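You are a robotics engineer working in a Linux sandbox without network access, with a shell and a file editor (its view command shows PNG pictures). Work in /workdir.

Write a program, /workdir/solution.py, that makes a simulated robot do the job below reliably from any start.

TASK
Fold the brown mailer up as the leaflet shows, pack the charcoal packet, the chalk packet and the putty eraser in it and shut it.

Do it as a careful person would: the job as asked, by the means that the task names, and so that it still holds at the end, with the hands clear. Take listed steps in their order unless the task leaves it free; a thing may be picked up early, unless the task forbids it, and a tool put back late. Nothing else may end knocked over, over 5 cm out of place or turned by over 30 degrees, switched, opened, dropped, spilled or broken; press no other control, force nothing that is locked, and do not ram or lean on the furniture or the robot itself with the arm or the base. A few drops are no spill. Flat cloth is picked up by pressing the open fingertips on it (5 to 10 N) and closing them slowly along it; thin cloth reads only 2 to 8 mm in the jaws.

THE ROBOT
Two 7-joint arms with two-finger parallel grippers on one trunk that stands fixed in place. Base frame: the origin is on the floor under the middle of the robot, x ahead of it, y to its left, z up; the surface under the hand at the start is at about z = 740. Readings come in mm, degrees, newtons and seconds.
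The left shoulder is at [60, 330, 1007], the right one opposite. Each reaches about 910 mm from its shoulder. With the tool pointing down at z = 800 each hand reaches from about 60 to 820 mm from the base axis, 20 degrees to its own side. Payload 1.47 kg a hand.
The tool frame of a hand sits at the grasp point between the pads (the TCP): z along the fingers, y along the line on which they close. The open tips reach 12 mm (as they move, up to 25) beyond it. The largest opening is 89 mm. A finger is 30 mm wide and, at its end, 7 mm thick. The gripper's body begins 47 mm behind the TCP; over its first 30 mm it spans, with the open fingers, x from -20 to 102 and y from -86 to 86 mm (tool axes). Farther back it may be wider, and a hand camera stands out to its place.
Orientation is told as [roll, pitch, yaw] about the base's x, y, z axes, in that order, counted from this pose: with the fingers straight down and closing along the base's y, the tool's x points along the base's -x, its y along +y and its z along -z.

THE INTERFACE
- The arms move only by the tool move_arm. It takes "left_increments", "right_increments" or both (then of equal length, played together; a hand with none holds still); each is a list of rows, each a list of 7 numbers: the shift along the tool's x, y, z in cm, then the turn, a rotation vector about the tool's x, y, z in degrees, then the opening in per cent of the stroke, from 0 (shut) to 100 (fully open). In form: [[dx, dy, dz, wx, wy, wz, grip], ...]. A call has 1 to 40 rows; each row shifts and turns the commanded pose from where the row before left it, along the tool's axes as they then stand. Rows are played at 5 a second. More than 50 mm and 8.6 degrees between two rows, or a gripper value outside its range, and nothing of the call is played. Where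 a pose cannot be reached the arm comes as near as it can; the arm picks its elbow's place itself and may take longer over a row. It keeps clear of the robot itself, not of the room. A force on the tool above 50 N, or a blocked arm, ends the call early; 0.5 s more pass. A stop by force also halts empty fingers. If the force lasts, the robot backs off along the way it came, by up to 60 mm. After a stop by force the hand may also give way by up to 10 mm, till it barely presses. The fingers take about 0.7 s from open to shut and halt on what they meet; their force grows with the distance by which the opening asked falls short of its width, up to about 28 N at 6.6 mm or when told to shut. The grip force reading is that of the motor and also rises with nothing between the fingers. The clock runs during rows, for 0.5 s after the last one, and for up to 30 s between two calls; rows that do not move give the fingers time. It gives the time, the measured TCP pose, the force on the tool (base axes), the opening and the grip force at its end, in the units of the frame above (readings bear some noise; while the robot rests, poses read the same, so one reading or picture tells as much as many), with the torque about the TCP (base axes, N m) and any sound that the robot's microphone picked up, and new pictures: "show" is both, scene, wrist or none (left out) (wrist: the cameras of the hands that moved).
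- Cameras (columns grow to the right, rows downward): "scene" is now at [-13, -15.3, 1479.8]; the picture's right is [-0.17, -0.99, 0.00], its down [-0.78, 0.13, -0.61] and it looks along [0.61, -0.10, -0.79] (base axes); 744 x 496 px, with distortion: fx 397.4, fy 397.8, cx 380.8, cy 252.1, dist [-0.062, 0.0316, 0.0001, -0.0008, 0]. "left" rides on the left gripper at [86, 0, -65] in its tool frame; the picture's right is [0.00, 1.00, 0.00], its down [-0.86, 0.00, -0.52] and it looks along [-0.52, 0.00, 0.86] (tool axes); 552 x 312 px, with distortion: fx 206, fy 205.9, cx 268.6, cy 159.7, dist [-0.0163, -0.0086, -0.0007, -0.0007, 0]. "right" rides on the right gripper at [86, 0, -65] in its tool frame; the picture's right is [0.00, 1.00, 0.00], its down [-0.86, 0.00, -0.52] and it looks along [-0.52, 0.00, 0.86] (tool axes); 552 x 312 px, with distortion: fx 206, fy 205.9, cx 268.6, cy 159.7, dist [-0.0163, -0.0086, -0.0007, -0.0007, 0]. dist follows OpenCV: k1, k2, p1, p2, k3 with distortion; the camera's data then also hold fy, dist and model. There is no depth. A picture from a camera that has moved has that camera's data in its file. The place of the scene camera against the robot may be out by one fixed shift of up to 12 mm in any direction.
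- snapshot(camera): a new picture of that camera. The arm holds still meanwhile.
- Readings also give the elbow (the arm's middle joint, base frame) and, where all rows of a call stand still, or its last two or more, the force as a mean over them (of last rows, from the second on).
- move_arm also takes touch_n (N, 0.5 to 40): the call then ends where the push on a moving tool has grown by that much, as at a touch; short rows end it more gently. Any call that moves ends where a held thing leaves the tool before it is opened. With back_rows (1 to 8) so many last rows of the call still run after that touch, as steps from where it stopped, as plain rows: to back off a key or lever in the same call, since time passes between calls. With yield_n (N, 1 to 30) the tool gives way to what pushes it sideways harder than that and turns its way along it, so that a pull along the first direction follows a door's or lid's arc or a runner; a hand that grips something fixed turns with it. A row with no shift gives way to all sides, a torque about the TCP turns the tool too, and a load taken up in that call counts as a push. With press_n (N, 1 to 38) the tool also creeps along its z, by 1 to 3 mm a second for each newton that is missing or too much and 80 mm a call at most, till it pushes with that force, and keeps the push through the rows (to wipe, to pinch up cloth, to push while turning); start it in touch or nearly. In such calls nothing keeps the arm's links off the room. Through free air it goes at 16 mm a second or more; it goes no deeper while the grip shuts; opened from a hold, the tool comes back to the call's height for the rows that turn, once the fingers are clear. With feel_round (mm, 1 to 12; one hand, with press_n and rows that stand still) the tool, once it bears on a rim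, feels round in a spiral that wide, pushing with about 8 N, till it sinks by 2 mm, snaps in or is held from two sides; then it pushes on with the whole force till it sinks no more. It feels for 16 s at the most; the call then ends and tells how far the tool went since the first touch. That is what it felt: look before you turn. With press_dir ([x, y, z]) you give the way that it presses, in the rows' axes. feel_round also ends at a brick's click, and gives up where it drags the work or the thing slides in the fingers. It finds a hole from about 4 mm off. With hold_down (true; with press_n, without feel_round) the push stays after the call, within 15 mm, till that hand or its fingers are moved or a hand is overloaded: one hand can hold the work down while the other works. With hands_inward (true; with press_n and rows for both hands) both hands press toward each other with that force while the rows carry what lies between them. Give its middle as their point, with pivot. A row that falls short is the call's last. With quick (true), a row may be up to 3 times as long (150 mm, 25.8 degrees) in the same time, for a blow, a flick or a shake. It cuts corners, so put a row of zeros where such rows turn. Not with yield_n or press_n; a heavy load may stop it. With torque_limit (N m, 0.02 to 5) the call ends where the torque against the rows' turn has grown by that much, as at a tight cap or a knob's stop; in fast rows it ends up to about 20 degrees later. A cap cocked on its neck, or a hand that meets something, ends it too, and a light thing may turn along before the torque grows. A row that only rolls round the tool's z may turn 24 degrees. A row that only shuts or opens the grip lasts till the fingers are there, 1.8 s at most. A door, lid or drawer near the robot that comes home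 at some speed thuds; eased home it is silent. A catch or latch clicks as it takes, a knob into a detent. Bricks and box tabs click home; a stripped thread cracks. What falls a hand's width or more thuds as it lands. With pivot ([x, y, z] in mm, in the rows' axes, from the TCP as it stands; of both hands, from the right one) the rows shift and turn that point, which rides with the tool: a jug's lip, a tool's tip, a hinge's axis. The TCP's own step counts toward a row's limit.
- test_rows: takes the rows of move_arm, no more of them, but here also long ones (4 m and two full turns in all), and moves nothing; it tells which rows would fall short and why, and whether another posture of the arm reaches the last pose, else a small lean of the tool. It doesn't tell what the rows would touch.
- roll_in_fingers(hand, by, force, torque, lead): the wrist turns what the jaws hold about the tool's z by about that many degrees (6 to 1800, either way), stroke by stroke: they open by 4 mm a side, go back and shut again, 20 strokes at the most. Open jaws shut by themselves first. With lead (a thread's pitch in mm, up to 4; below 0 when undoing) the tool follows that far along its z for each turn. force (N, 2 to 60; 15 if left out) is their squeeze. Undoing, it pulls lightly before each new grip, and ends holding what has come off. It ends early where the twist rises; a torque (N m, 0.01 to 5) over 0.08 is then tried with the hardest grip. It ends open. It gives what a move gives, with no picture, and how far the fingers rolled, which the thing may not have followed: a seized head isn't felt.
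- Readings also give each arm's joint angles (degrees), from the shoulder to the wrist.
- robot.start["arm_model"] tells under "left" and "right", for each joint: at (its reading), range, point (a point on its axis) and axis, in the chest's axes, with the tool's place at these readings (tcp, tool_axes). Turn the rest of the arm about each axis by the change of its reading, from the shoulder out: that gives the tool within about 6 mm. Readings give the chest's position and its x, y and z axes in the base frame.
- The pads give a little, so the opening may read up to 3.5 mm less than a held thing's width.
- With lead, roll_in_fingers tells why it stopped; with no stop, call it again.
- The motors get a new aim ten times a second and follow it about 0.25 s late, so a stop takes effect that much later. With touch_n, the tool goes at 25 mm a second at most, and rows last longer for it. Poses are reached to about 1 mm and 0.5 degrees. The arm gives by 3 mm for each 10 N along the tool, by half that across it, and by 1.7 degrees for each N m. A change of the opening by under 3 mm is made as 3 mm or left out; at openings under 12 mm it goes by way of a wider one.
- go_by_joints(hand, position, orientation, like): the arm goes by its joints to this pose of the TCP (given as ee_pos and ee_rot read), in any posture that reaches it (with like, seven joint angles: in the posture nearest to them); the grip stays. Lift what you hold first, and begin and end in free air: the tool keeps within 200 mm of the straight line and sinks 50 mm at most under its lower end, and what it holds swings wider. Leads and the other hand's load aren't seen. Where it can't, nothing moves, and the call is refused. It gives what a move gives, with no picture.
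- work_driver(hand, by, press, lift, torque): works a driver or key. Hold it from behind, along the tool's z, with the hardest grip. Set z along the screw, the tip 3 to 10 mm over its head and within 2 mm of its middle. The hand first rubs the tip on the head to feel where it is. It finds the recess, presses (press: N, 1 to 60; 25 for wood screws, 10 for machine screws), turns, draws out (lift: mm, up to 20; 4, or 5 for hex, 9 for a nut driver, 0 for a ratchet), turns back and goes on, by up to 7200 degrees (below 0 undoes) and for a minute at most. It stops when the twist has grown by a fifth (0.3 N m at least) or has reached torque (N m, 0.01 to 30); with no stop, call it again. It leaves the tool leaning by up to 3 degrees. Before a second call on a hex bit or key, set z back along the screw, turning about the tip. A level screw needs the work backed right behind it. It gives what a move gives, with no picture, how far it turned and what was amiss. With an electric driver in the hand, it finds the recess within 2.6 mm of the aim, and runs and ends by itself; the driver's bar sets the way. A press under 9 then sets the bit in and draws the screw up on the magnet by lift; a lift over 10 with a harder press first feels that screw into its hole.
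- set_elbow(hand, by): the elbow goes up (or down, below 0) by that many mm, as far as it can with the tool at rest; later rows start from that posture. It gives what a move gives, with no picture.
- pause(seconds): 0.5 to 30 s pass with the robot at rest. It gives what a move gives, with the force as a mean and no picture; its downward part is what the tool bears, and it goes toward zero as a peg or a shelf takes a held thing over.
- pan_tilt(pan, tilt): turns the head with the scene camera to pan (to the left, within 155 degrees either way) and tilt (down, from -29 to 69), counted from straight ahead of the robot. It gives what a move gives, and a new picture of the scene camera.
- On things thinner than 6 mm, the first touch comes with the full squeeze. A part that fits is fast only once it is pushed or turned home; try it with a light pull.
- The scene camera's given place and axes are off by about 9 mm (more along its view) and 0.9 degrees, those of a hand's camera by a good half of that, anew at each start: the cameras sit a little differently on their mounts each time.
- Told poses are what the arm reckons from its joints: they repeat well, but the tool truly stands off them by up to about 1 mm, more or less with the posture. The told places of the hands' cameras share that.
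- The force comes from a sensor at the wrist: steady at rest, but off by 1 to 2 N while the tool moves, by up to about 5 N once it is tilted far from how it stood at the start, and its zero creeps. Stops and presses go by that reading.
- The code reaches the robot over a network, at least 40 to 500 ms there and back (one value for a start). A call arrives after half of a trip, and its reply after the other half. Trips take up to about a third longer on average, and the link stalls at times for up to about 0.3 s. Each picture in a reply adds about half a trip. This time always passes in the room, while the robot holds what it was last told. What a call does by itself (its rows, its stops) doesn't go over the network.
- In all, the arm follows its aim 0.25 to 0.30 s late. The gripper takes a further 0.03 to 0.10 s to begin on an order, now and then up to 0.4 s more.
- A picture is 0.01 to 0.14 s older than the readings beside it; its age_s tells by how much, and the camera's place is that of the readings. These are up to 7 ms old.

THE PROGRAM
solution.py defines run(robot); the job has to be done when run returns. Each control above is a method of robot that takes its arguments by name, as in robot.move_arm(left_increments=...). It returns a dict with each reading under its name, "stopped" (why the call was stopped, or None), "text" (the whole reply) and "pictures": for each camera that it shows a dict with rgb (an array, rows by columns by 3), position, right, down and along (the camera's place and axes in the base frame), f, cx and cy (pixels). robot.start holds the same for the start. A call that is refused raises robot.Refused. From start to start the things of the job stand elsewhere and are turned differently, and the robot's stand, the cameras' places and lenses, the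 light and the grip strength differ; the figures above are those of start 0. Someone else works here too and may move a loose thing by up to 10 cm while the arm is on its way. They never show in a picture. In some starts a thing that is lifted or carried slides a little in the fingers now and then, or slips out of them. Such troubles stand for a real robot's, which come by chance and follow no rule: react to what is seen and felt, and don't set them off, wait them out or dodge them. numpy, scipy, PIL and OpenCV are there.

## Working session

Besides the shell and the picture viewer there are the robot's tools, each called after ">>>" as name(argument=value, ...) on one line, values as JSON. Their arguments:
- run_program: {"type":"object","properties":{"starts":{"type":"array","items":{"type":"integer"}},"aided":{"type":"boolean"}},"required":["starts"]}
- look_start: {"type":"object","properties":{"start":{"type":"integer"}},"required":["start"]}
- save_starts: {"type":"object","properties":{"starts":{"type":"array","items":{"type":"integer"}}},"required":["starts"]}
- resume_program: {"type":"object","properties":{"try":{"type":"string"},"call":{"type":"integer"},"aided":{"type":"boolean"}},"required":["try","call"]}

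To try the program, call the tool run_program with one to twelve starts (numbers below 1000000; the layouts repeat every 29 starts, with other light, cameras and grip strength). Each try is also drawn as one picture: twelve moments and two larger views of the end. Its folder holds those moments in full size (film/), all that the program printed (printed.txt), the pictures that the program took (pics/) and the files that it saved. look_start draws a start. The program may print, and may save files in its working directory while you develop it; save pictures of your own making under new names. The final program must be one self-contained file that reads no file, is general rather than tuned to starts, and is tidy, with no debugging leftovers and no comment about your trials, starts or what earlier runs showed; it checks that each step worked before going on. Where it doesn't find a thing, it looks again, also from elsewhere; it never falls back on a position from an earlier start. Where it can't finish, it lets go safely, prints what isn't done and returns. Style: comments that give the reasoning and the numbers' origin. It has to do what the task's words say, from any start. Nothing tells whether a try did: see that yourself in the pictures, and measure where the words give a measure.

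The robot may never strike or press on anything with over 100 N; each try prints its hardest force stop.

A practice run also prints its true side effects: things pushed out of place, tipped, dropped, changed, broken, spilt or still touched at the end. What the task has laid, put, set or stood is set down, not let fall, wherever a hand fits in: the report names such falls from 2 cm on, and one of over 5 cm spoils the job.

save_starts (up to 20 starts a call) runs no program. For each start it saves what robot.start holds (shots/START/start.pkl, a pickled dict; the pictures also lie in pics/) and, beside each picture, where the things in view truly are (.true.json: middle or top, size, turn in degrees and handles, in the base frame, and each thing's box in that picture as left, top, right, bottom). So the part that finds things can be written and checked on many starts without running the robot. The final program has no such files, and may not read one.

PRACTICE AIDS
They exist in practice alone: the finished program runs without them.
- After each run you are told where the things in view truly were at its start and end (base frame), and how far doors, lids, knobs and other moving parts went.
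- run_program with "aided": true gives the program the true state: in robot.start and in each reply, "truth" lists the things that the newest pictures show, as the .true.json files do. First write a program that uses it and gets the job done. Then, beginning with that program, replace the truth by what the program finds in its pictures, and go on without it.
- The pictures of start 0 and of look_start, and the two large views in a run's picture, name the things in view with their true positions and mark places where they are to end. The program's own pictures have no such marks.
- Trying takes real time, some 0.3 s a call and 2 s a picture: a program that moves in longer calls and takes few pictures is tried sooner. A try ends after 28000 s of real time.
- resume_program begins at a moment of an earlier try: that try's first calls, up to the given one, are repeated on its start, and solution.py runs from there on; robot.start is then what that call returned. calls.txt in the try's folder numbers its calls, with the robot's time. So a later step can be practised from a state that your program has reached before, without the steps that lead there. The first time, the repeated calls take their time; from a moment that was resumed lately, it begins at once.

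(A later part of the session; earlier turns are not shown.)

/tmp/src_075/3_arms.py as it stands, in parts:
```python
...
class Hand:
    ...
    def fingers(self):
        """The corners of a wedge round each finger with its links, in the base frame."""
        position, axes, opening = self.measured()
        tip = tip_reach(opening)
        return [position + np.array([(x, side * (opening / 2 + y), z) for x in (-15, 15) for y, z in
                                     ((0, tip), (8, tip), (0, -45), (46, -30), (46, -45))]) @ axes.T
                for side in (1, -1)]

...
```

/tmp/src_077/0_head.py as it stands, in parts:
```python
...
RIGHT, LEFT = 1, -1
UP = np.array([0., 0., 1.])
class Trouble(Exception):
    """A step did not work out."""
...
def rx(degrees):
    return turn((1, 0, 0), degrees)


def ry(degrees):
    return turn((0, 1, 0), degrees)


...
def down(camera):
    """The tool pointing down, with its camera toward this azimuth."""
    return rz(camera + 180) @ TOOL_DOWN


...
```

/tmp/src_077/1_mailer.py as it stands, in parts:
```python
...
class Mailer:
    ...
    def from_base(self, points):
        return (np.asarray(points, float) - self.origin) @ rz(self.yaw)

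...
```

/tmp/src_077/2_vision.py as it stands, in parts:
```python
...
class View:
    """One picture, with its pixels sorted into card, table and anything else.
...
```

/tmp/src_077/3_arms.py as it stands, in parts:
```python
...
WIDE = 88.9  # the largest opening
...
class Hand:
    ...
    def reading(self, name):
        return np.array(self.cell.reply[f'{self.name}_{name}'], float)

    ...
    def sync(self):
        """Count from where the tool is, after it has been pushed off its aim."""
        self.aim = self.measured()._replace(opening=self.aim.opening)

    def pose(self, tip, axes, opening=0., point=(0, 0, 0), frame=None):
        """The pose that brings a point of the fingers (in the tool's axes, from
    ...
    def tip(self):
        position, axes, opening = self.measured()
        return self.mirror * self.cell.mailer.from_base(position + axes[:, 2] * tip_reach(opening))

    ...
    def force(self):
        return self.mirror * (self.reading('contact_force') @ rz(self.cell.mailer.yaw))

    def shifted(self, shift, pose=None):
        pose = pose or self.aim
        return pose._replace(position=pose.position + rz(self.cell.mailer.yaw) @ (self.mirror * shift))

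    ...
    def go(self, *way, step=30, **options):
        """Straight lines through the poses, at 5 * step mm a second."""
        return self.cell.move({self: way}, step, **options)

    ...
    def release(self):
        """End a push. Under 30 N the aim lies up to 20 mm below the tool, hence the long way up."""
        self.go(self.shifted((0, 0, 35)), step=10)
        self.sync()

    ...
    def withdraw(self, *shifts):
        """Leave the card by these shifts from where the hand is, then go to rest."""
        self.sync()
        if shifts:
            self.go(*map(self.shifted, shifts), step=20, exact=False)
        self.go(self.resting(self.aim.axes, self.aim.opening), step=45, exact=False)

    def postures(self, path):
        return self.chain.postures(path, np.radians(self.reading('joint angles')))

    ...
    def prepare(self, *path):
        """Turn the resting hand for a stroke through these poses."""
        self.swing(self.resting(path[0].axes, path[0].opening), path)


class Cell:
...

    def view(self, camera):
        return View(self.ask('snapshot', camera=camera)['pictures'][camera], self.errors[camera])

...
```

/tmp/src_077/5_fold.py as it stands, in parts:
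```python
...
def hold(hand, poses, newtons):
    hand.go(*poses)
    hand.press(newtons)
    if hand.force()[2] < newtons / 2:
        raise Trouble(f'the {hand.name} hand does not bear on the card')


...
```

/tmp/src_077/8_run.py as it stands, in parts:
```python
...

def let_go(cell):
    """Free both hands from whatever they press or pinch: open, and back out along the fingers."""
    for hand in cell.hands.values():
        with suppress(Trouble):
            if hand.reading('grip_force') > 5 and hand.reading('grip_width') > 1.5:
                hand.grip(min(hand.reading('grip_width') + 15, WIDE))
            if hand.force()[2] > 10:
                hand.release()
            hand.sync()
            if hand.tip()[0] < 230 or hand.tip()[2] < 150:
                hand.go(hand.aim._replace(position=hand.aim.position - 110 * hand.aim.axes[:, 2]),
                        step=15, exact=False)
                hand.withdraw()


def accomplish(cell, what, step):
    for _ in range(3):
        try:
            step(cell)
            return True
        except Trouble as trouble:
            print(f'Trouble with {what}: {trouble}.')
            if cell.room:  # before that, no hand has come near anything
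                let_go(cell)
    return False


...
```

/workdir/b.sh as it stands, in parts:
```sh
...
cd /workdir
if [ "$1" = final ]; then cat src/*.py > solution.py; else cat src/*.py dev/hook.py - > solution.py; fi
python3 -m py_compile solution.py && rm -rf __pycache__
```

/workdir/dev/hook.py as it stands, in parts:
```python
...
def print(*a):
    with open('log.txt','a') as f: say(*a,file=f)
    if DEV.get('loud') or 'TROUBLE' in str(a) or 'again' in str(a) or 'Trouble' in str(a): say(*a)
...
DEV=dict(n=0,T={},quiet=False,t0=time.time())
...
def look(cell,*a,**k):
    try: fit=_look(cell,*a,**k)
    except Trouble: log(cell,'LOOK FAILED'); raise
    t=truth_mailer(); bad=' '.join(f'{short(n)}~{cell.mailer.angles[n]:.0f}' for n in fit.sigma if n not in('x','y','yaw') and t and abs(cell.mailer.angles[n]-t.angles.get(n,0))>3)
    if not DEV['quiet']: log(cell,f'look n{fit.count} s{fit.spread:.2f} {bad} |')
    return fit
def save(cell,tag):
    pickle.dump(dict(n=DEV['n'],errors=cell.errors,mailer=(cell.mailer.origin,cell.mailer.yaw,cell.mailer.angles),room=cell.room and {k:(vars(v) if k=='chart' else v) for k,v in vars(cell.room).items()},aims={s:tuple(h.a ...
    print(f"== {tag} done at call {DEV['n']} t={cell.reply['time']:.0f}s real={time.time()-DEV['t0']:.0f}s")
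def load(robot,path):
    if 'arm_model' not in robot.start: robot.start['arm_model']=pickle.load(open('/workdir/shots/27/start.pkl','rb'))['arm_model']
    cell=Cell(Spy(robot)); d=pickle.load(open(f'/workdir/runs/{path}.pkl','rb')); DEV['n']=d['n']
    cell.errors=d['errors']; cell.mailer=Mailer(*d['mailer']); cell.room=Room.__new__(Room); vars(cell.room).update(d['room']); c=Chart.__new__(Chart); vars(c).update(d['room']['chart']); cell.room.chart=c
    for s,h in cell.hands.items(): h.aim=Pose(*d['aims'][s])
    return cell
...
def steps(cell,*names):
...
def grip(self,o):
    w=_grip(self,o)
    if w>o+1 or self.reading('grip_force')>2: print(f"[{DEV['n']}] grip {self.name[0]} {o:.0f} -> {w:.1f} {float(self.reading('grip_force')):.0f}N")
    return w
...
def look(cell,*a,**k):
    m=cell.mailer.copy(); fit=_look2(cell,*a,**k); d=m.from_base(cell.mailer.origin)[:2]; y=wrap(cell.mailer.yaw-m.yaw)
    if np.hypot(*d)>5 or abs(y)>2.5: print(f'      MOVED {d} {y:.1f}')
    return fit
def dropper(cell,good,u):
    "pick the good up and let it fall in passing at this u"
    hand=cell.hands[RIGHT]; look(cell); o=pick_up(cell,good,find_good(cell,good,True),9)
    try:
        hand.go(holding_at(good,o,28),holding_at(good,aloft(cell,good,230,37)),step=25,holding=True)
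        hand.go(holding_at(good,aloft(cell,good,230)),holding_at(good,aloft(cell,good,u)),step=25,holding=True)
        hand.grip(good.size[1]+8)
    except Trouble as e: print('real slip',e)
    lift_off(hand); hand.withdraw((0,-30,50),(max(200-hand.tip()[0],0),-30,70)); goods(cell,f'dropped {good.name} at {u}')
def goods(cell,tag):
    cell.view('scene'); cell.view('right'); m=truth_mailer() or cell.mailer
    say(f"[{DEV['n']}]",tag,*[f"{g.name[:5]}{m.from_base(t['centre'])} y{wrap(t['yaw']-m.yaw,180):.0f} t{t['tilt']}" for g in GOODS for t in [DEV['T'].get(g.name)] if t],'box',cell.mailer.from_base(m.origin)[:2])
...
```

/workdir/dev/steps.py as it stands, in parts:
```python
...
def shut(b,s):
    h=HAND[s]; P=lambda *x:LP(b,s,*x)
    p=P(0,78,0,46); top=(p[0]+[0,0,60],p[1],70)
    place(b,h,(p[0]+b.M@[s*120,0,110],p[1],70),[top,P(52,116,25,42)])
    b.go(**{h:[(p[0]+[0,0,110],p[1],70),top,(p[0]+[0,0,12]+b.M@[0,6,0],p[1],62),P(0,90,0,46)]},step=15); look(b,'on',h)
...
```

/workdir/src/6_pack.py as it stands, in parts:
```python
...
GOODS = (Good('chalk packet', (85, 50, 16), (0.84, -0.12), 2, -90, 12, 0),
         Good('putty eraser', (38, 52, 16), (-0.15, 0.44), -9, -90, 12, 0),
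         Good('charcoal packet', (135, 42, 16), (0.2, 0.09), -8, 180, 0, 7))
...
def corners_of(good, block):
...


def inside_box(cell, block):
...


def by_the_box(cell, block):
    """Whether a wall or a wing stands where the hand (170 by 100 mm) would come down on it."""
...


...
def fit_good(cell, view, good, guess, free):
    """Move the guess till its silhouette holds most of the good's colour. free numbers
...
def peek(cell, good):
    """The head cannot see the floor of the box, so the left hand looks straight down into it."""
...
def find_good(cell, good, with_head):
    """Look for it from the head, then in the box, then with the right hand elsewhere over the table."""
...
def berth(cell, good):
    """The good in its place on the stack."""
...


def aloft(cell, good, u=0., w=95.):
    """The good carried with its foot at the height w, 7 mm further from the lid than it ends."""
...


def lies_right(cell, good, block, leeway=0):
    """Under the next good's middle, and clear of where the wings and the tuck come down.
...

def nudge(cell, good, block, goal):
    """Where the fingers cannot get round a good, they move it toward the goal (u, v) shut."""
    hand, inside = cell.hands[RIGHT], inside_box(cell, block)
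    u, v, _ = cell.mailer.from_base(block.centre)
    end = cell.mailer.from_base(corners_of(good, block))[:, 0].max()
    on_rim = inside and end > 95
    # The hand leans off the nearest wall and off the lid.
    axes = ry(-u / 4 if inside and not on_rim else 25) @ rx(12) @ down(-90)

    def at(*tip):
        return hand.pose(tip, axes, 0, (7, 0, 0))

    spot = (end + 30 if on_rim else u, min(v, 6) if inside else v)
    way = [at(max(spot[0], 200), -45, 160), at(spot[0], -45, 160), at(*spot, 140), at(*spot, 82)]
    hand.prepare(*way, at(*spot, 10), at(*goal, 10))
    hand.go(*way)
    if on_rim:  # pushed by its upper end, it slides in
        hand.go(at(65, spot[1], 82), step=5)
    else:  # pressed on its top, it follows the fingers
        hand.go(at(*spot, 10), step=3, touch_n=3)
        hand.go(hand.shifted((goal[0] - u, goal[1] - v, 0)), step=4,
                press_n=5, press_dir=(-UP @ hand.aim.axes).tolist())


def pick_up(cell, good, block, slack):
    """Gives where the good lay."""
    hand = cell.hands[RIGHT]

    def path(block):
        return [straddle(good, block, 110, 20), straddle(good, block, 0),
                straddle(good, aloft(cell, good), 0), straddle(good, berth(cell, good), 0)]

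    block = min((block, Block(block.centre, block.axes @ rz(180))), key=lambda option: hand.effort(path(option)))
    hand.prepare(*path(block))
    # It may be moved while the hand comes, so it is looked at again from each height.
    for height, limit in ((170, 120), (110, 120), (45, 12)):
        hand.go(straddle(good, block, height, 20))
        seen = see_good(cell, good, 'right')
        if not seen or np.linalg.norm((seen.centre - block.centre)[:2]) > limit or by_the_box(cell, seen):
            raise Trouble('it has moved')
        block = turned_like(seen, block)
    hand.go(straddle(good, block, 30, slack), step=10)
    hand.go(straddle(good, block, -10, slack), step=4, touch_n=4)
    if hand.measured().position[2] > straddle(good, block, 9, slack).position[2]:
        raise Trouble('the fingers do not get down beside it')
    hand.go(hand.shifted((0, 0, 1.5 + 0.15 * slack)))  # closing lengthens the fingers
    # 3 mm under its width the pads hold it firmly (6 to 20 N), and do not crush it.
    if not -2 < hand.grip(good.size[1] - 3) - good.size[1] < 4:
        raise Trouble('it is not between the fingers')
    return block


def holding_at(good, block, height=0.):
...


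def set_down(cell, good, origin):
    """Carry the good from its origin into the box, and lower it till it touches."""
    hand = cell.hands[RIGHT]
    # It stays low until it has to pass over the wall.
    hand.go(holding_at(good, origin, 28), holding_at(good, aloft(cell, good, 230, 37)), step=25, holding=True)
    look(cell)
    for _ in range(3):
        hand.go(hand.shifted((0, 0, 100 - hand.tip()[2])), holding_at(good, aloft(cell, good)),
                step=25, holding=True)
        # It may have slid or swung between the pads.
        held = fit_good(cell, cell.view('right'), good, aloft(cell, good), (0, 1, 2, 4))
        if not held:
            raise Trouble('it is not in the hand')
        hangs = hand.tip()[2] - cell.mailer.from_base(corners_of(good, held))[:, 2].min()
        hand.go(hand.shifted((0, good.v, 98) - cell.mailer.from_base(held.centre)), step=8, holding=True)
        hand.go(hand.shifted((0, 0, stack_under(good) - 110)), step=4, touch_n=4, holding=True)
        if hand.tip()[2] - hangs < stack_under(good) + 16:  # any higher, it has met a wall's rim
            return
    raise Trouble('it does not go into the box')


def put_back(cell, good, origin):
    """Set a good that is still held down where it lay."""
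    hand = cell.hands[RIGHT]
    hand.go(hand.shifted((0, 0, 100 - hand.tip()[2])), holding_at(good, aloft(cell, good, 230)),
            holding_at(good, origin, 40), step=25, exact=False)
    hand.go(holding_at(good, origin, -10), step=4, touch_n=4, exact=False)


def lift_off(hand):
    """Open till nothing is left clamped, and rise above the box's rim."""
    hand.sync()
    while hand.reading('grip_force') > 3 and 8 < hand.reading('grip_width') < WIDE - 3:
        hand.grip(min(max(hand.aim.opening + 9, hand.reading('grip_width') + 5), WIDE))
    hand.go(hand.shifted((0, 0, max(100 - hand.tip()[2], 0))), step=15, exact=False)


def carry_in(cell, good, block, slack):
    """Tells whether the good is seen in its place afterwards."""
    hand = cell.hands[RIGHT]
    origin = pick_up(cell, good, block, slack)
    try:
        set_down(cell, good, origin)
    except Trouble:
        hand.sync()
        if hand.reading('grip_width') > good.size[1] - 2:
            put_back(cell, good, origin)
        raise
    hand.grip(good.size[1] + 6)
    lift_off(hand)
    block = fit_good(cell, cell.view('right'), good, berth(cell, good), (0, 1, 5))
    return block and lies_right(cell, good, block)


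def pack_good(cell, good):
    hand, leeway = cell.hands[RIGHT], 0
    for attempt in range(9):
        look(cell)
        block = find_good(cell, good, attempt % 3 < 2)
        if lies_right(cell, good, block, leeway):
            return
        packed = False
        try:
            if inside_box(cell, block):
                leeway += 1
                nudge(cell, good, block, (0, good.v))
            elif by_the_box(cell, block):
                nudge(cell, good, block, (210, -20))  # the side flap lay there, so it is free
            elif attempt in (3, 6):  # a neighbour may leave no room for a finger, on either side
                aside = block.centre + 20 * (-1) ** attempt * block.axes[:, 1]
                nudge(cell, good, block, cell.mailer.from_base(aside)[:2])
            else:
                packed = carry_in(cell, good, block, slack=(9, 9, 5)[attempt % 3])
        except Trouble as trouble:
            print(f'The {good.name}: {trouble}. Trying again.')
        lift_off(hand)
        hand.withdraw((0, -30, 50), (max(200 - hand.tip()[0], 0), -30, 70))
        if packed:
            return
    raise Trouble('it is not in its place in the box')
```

>>> resume_program(try="077_start17", call=285, aided=true)

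```text
start 17: the program ran to its end; ended at 1177 s after 496 calls; force stops 0; side effects: charcoal was dropped, not set down; chalks was dropped, not set down; putty was dropped, not set down; charcoal packet was let fall 7 cm into its place; chalk packet was let fall 9 cm into its place; putty eraser was let fall 7 cm into its place; picture: runs/080_start17/film.png
truly, at the start (base frame, mm): brown mailer middle [324.0, 181.0, 741.0], turned -110.0 degrees; charcoal packet middle [397.0, -120.0, 757.0], turned 45.0 degrees; brown mailer inside top [328.0, 180.0, 743.0], turned -110.0 degrees; chalk packet middle [455.0, -184.0, 757.0], turned 42.0 degrees; putty eraser middle [509.0, -245.0, 757.0], turned 39.0 degrees; brown mailer back wall middle [407.0, 151.0, 741.0], turned to -0.0 degrees (shut 90.0, open 0.0); brown mailer lid middle [488.0, 121.0, 741.0], turned to -0.0 degrees (shut 90.0, open 0.0); brown mailer right lid wing middle [449.0, 19.0, 741.0], turned to 0.0 degrees (shut 90.0, open 0.0); brown mailer right back ear middle [366.0, 46.0, 741.0], turned to 0.0 degrees (shut 90.0, open 0.0); brown mailer left lid wing middle [525.0, 223.0, 741.0], turned to 0.0 degrees (shut 90.0, open 0.0); brown mailer left back ear middle [445.0, 257.0, 741.0], turned to 0.0 degrees (shut 90.0, open 0.0); brown mailer tuck flap middle [565.0, 92.0, 741.0], turned to -0.0 degrees (shut 90.0, open 0.0); goods board middle [452.0, -181.0, 750.0], turned 42.0 degrees; brown mailer right outer wall middle [279.0, 59.0, 741.0], turned to -0.0 degrees (shut 90.0, open 0.0); brown mailer left outer wall middle [369.0, 303.0, 741.0], turned to -0.0 degrees (shut 90.0, open 0.0); brown mailer right wall top middle [265.0, 22.0, 741.0], turned to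 0.0 degrees (shut 90.0, open 0.0)
truly, at the end (base frame, mm): brown mailer right wall top middle [434.0, 193.0, 815.0], turned to 79.9 degrees (shut 90.0, open 0.0); brown mailer left wall top middle [420.0, 372.0, 815.0], turned to 89.7 degrees (shut 90.0, open 0.0); brown mailer right lid wing middle [429.0, 200.0, 802.0], turned to 89.1 degrees (shut 90.0, open 0.0); brown mailer left lid wing middle [416.0, 364.0, 802.0], turned to 89.1 degrees (shut 90.0, open 0.0); brown mailer right outer wall middle [434.0, 189.0, 778.0], turned to 89.7 degrees (shut 90.0, open 0.0); brown mailer left outer wall middle [420.0, 376.0, 778.0], turned to 89.6 degrees (shut 90.0, open 0.0); brown mailer lid middle [429.0, 283.0, 828.0], turned to 73.7 degrees (shut 90.0, open 0.0); brown mailer tuck flap middle [380.0, 279.0, 808.0], turned to 102.6 degrees (shut 90.0, open 0.0); goods board middle [452.0, -181.0, 750.0], turned 42.0 degrees; brown mailer front wall middle [375.0, 279.0, 778.0], turned to 89.4 degrees (shut 90.0, open 0.0)
truly, parts that move: brown mailer back wall turns from 90 (shut) to 0 (open) degrees: -0 at the start, -0 to 91.1 on the way, 90.8 at the end; brown mailer lid turns from 90 (shut) to 0 (open) degrees: -0 at the start, -3.3 to 81 on the way, 73.7 at the end; brown mailer right lid wing turns from 90 (shut) to 0 (open) degrees: 0 at the start, 0 to 160.1 on the way, 89.1 at the end; brown mailer right back ear turns from 90 (shut) to 0 (open) degrees: 0 at the start, 0 to 89.5 on the way, 89.5 at the end; brown mailer left lid wing turns from 90 (shut) to 0 (open) degrees: 0 at the start, -7.3 to 159.6 on the way, 89.1 at the end; brown mailer left back ear turns from 90 (shut) to 0 (open) degrees: 0 at the start, 0 to 0 on the way, 0 at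 the end; brown mailer tuck flap turns from 90 (shut) to 0 (open) degrees: -0 at the start, -0 to 132.7 on the way, 102.6 at the end; brown mailer right outer wall turns from 90 (shut) to 0 (open) degrees: -0 at the start, -0 to 90 on the way, 89.7 at the end
.   3.4] chalk[34.8 -6.  11. ] y-89 t1 putty[506.   33.5  17. ] y-56 t0 charc[371.8 -67.3  17. ] y-50 t0 box [-6.6  3.6]
[394] end chalk[34.6 -6.  11. ] y-89 t0 putty[505.8  33.8  17. ] y-56 t0 charc[371.6 -67.1  17. ] y-50 t0 box [-0.4  1.7]
[423] dropped putty eraser at 55 chalk[34.6 -6.  11. ] y-89 t0 putty[ 58.3 -22.1  29. ] y0 t35 charc[371.6 -67.1  17. ] y-50 t0 box [-0.2  1.6]
drag from [ 48.6 -14.9   8. ] to (0, -9)
[443] dragged tip[ 0.3 -0.8 38.6] F[ 3.7 -0.5  4.9] chalk[32.6 -6.3 11. ] y-89 t0 putty[ 46.4 -22.4  27. ] y-0 t0 charc[402.9 -69.5  17. ] y-49 t0 box [-31.    8.5]
drag from [ 46.1 -20.2  30. ] to (0, -9)
The putty eraser: the right arm finds no posture for its next stroke. Trying again.
[483] end chalk[32.6 -6.5 11. ] y-89 t0 putty[ 46.4 -22.5  27. ] y-0 t0 charc[402.9 -69.4  17. ] y-49 t0 box [-0.2  2. ]
[512] dropped charcoal packet at 70 chalk[32.6 -6.3 11. ] y-89 t0 putty[ 46.4 -22.4  27. ] y-0 t0 charc[-10.3 -16.1  33. ] y3 t19 box [-0.3  1.7]
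drag from [  7.  -14.6  34.2] to (0, -8)
[532] dragged tip[-0.6 -0.1 48.8] F[ 1.3 -0.6  3. ] chalk[32.6 -6.3 11. ] y-89 t0 putty[ 46.4 -22.4  27. ] y-0 t0 charc[-16.8 -10.6  31. ] y3 t18 box [-0.   1.9]
drag from [  6.1 -10.1  51.9] to (0, -8)
[554] dragged tip[-1.7 -0.9 48.5] F[1.8 0.3 3.3] chalk[32.6 -6.3 11. ] y-89 t0 putty[ 47.4 -22.5  27. ] y-0 t0 charc[-16.8 -10.6  31. ] y3 t17 box [-0.3  2. ]
drag from [-15.9  -4.5  59.9] to (0, -8)
[574] dragged tip[-3.  -0.3 44.1] F[-2.   1.   3.9] chalk[33.6 -6.1 11. ] y-90 t0 putty[ 59.2 -25.2  27. ] y-1 t0 charc[ -5.1 -13.   31. ] y2 t18 box [1.3 1.7]
drag from [ 14.9 -15.1  48.2] to (0, -8)
[596] dragged tip[-0.9 -1.5 45.3] F[ 1.2 -0.8  2.5] chalk[33.6 -6.1 11. ] y-90 t0 putty[ 58.2 -25.1  27. ] y-1 t0 charc[-10.9 -10.6  30. ] y1 t17 box [-0.7  2. ]
[613] end chalk[33.6 -6.1 11. ] y-90 t0 putty[ 59.2 -25.2  27. ] y-1 t0 charc[-10.9 -10.5  30. ] y1 t17 box [-0.9  1.7]
[745] TROUBLE the lid does not stay shut @ shut_lid:1662 r[256.  -59.7 319.4]F[-0.1  0.1 -0.9] l[263.2 -22.3 319.7]F[ 0.1  0.1 -0.2] 
Trouble with shutting the lid: the lid does not stay shut.
[763] TROUBLE the lid does not stay shut @ shut_lid:1662 r[255.2 -61.4 318.8]F[-0.2  0.  -0.9] l[263.4 -22.2 319.1]F[-0.   0.  -0.3] 
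Trouble with shutting the lid: the lid does not stay shut.
[781] TROUBLE the lid does not stay shut @ shut_lid:1662 r[254.5 -61.5 318.9]F[-0.5 -0.3 -0.8] l[262.7 -19.  319.5]F[0.1 0.1 0.4] 
Trouble with shutting the lid: the lid does not stay shut.
GAVE UP lid
```

```bash
cd /workdir && python3 - <<'E'
def between(a,b,new):
    global s
    i=s.index(a); j=s.index(b,i) if b else len(s); s=s[:i]+new+s[j:]
def rep(a,b):
    global s
    assert s.count(a)==1,(a,s.count(a)); s=s.replace(a,b)
p='src/6_pack.py'; s=open(p).read()
between('def nudge','def pick_up','''def rise(hand):
    """Straight up, till the fingers are above the box's rim."""
    return hand.shifted((0, 0, max(100 - hand.tip()[2], 0)))


def leave_box(hand):
    hand.withdraw((0, -30, 50), (max(200 - hand.tip()[0], 0), -30, 70))  # before the wing


def nudge(cell, good, block, goal):
    """Where the fingers cannot get round a good, they move it toward the goal (u, v) shut."""
    hand, holder = cell.hands[RIGHT], cell.hands[LEFT]
    u, v, _ = cell.mailer.from_base(block.centre)
    end = cell.mailer.from_base(corners_of(good, block))[:, 0].max()
    on_rim = inside_box(cell, block) and end > 95
    on_floor = inside_box(cell, block) and not on_rim

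    def at(u, v, w, hand=hand):
        """The hand leans off the nearest wall and off the lid."""
        tilt = -u / 4 if on_floor and hand is not holder else 30
        return hand.pose((u, v, w), ry(tilt) @ rx(12) @ down(-90), 0, (7, 0, 0))

    spot = (end + 30 if on_rim else u, min(v, 6) if on_floor else v)
    way = [hand.shifted((max(200 - u, 0), -30, 20), at(*spot, 140)), at(*spot, 140), at(*spot, 82)]
    hand.prepare(*way, at(*spot, 10), at(*goal, 10))
    hand.go(*way)
    if on_rim:  # pushed by its upper end, it slides in
        hand.go(at(65, v, 82), step=5)
    else:  # pressed on its top, it follows the fingers
        hand.go(at(*spot, 10), step=3, touch_n=3)
        if on_floor:  # and so would the box, unless its left wall is held down
            on_wall = [at(*tip, holder) for tip in ((170, -40, 170), (88, -15, 105), (88, -15, 78))]
            holder.prepare(*on_wall)
            hold(holder, on_wall, 12)
        hand.go(at(goal[0], goal[1] + spot[1] - v, hand.tip()[2]), step=4,
                press_n=5, press_dir=(-UP @ hand.aim.axes).tolist())
    hand.go(rise(hand), step=15, exact=False)
    if on_floor:
        holder.release()
        leave_box(holder)
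    leave_box(hand)


''')
between('def lift_off','def carry_in','')
rep('''    hand.grip(good.size[1] + 6)
    lift_off(hand)
    block = fit_good(cell, cell.view('right'), good, berth(cell, good), (0, 1, 5))
''','''    hand.grip(good.size[1] + 6)
    hand.go(rise(hand), step=15, exact=False)
    block = fit_good(cell, cell.view('right'), good, berth(cell, good), (0, 1, 5))
    leave_box(hand)
''')
rep("hand.go(hand.shifted((0, 0, 100 - hand.tip()[2])), holding_at(good, aloft(cell, good)),\n                step=25, holding=True)","hand.go(rise(hand), holding_at(good, aloft(cell, good)), step=25, holding=True)")
rep("hand.go(hand.shifted((0, 0, 100 - hand.tip()[2])), holding_at(good, aloft(cell, good, 230)),\n            holding_at(good, origin, 40), step=25, exact=False)","hand.go(rise(hand), holding_at(good, aloft(cell, good, 230)), holding_at(good, origin, 40),\n            step=25, exact=False)")
between('def pack_good',None,'''def pack_good(cell, good):
    leeway = 0
    for attempt in range(9):
        look(cell)
        block = find_good(cell, good, with_head=attempt % 3 < 2)
        if lies_right(cell, good, block, leeway):
            return
        try:
            if inside_box(cell, block):
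                leeway += 1
                nudge(cell, good, block, (0, good.v))
            elif by_the_box(cell, block):
                nudge(cell, good, block, (215, -20))  # the side flap lay there, so it is free
            elif attempt in (3, 6):  # a neighbour may leave no room for a finger, on either side
                aside = block.centre + 20 * (-1) ** attempt * block.axes[:, 1]
                nudge(cell, good, block, cell.mailer.from_base(aside)[:2])
            elif carry_in(cell, good, block, slack=(9, 9, 5)[attempt % 3]):
                return
        except Trouble as trouble:
            print(f'The {good.name}: {trouble}. Trying again.')
            cell.let_go()
    raise Trouble('it is not in its place in the box')

''')
open(p,'w').write(s)
p='src/8_run.py'; s=open(p).read()
between('def let_go','def accomplish','')
rep('let_go(cell)','cell.let_go()')
open(p,'w').write(s)
p='src/3_arms.py'; s=open(p).read()
rep('''    def postures(self, path):
        return self.chain''','''    def let_go(self):
        """Get free of whatever the hand presses or pinches: open, and back out along the fingers."""
        for _ in range(3):
            if self.reading('grip_force') > 3 and self.reading('grip_width') > 1.5:
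                self.grip(min(self.reading('grip_width') + 15, WIDE))
        if self.force()[2] > 8:
            self.release()
        self.sync()
        if self.tip()[0] < 230 or self.tip()[2] < 150:
            self.go(self.aim._replace(position=self.aim.position - 110 * self.aim.axes[:, 2]), step=15, exact=False)
        self.withdraw()

    def postures(self, path):
        return self.chain''')
rep('''    def view(self, camera):
        return View(''','''    def let_go(self):
        for hand in self.hands.values():
            with suppress(Trouble):
                hand.let_go()

    def view(self, camera):
        return View(''')
open(p,'w').write(s)
p='dev/hook.py'; s=open(p).read()
rep("lift_off(hand); hand.withdraw((0,-30,50),(max(200-hand.tip()[0],0),-30,70));","hand.sync(); hand.go(rise(hand)); leave_box(hand);")
open(p,'w').write(s)
E
./b.sh <<'E'
def run(robot):
    DEV['aided']=True
    cell=load(robot,'077_start17/state_left')
    for good,u,name in zip(GOODS,(45,55,70),('chalk','eraser','charcoal')):
        dropper(cell,good,u); pack_good(cell,good); save(cell,name); goods(cell,'end')
    steps(cell,'tuck','lwing','rwing','lid')
E
```

```text
(no output)
```

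>>> resume_program(try="077_start17", call=285, aided=true)

```text
start 17: the program ran to its end; ended at 1152 s after 443 calls; force stops 0; side effects: charcoal packet was let fall 3 cm into its place; picture: runs/081_start17/film.png
truly, at the start (base frame, mm): brown mailer middle [324.0, 181.0, 741.0], turned -110.0 degrees; charcoal packet middle [397.0, -120.0, 757.0], turned 45.0 degrees; brown mailer inside top [328.0, 180.0, 743.0], turned -110.0 degrees; chalk packet middle [455.0, -184.0, 757.0], turned 42.0 degrees; putty eraser middle [509.0, -245.0, 757.0], turned 39.0 degrees; brown mailer back wall middle [407.0, 151.0, 741.0], turned to -0.0 degrees (shut 90.0, open 0.0); brown mailer lid middle [488.0, 121.0, 741.0], turned to -0.0 degrees (shut 90.0, open 0.0); brown mailer right lid wing middle [449.0, 19.0, 741.0], turned to 0.0 degrees (shut 90.0, open 0.0); brown mailer right back ear middle [366.0, 46.0, 741.0], turned to 0.0 degrees (shut 90.0, open 0.0); brown mailer left lid wing middle [525.0, 223.0, 741.0], turned to 0.0 degrees (shut 90.0, open 0.0); brown mailer left back ear middle [445.0, 257.0, 741.0], turned to 0.0 degrees (shut 90.0, open 0.0); brown mailer tuck flap middle [565.0, 92.0, 741.0], turned to -0.0 degrees (shut 90.0, open 0.0); goods board middle [452.0, -181.0, 750.0], turned 42.0 degrees; brown mailer right outer wall middle [279.0, 59.0, 741.0], turned to -0.0 degrees (shut 90.0, open 0.0); brown mailer left outer wall middle [369.0, 303.0, 741.0], turned to -0.0 degrees (shut 90.0, open 0.0); brown mailer right wall top middle [265.0, 22.0, 741.0], turned to 0.0 degrees (shut 90.0, open 0.0)
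truly, at the end (base frame, mm): brown mailer right wall top middle [423.0, 162.0, 815.0], turned to 79.7 degrees (shut 90.0, open 0.0); brown mailer left wall top middle [417.0, 342.0, 814.0], turned to 91.9 degrees (shut 90.0, open 0.0); brown mailer right lid wing middle [419.0, 172.0, 803.0], turned to 94.4 degrees (shut 90.0, open 0.0); brown mailer left lid wing middle [413.0, 332.0, 803.0], turned to 94.3 degrees (shut 90.0, open 0.0); brown mailer right outer wall middle [424.0, 159.0, 778.0], turned to 89.7 degrees (shut 90.0, open 0.0); brown mailer left outer wall middle [417.0, 346.0, 778.0], turned to 89.6 degrees (shut 90.0, open 0.0); brown mailer lid middle [422.0, 252.0, 829.0], turned to 72.6 degrees (shut 90.0, open 0.0); brown mailer tuck flap middle [373.0, 250.0, 810.0], turned to 103.3 degrees (shut 90.0, open 0.0); goods board middle [452.0, -181.0, 750.0], turned 42.0 degrees; brown mailer front wall middle [368.0, 250.0, 778.0], turned to 89.4 degrees (shut 90.0, open 0.0)
truly, parts that move: brown mailer back wall turns from 90 (shut) to 0 (open) degrees: -0 at the start, -0 to 91.1 on the way, 91 at the end; brown mailer lid turns from 90 (shut) to 0 (open) degrees: -0 at the start, -2.7 to 78.2 on the way, 72.6 at the end; brown mailer right lid wing turns from 90 (shut) to 0 (open) degrees: 0 at the start, 0 to 159.1 on the way, 94.4 at the end; brown mailer right back ear turns from 90 (shut) to 0 (open) degrees: 0 at the start, 0 to 89.5 on the way, 89.5 at the end; brown mailer left lid wing turns from 90 (shut) to 0 (open) degrees: 0 at the start, -7.4 to 158.5 on the way, 94.3 at the end; brown mailer left back ear turns from 90 (shut) to 0 (open) degrees: 0 at the start, 0 to 0 on the way, 0 at the end; brown mailer tuck flap turns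 from 90 (shut) to 0 (open) degrees: -0 at the start, -0 to 130.9 on the way, 103.3 at the end; brown mailer right outer wall turns from 90 (shut) to 0 (open) degrees: -0 at the start, -0 to 90 on the way, 89.7 at the end
[314] dropped chalk packet at 45 chalk[45.7 -5.9 11. ] y-89 t0 putty[486.2  39.5  17. ] y-56 t0 charc[352.  -61.4  17. ] y-50 t0 box [-1.   0.8]
drag from [46.4 -5.2 27.4] to (0, 2)
[347] dragged tip[255.6 -66.3 320.9] F[ 0.1  0.1 -0.6] chalk[ 5.1  0.6 11. ] y-87 t0 putty[486.2  39.5  17. ] y-56 t0 charc[352.  -61.4  17. ] y-50 t0 box [-1.   0.9]
[362] end chalk[ 5.1  0.6 11. ] y-87 t0 putty[486.2  39.5  17. ] y-56 t0 charc[352.  -61.4  17. ] y-50 t0 box [-0.5  1.4]
[391] dropped putty eraser at 55 chalk[ 5.1  0.9 11. ] y-86 t0 putty[ 56.3 -20.9  19. ] y5 t19 charc[351.7 -62.9  17. ] y-50 t0 box [-0.3  1.3]
drag from [ 53.  -17.4   8. ] to (0, -9)
[423] dragged tip[254.8 -63.1 321.1] F[ 0.4  0.4 -0.6] chalk[-38.5   7.3  11. ] y-90 t0 putty[ 10.8 -14.   19. ] y2 t19 charc[352.  -61.4  17. ] y-50 t0 box [-0.6  1.8]
[438] end chalk[-38.5   7.3  11. ] y-90 t0 putty[ 10.8 -14.   19. ] y2 t19 charc[352.  -61.4  17. ] y-50 t0 box [-0.6  1.4]
[467] dropped charcoal packet at 70 chalk[-38.5   7.3  11. ] y-90 t0 putty[ 10.8 -14.   19. ] y2 t19 charc[ 66.8 -16.8  72. ] y1 t36 box [-0.7  1.8]
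drag from [ 73.2 -15.6  59.6] to (0, -8)
[489] dragged tip[255.9 -64.6 319.5] F[1.  1.1 0.2] chalk[-58.6   7.8  11. ] y89 t0 putty[-11.  -14.6  19. ] y1 t20 charc[ 52.5 -23.1  66. ] y-3 t31 box [-15.5   3.7]
drag from [ 51.3 -21.9  74.7] to (0, -8)
[510] dragged tip[256.3 -58.6 320. ] F[ 0.5  1.2 -0.1] chalk[-58.6   7.8  11. ] y89 t0 putty[-13.  -15.2  20. ] y-3 t20 charc[ 15.4 -25.   30. ] y-2 t16 box [-2.7  1.5]
drag from [-27.  -20.   25.5] to (0, -8)
[539] dragged tip[256.1 -57.1 321.2] F[ 0.6  0.2 -0.9] chalk[-59.7   7.2  11. ] y90 t0 putty[-11.9 -15.7  19. ] y-1 t20 charc[ 16.5 -25.4  29. ] y-0 t16 box [-0.4  2. ]
[554] end chalk[-59.7   7.2  11. ] y90 t0 putty[-11.9 -15.7  19. ] y-1 t20 charc[ 16.5 -25.4  29. ] y-0 t16 box [-0.1  1.6]
[686] TROUBLE the lid does not stay shut @ shut_lid:1686 r[258.5 -52.5 319.9]F[-0.2  0.2 -0.8] l[261.4 -28.1 318.8]F[ 0.1  0.1 -0.4] 
Trouble with shutting the lid: the lid does not stay shut.
[706] TROUBLE the lid does not stay shut @ shut_lid:1686 r[258.2 -53.3 319.4]F[-1.  -0.7 -1.1] l[262.2 -29.2 318.9]F[0.1 0.2 0. ] 
Trouble with shutting the lid: the lid does not stay shut.
[726] TROUBLE the lid does not stay shut @ shut_lid:1686 r[258.1 -52.7 320.2]F[-0.1  0.2 -0.9] l[261.2 -29.3 320.4]F[-0.   0.2 -0.2] 
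Trouble with shutting the lid: the lid does not stay shut.
GAVE UP lid
```

```bash
cd /workdir && cat b.sh && wc -l src/*
```

```text
#!/bin/bash
# ./b.sh <<E def run... E  : dev build;  ./b.sh final : final build
cd /workdir
if [ "$1" = final ]; then cat src/*.py > solution.py; else cat src/*.py dev/hook.py - > solution.py; fi
python3 -m py_compile solution.py && rm -rf __pycache__
   73 src/0_head.py
  113 src/1_mailer.py
  206 src/2_vision.py
  305 src/3_arms.py
  213 src/4_survey.py
  315 src/5_fold.py
  336 src/6_pack.py
  127 src/7_shut.py
   36 src/8_run.py
 1724 total
```

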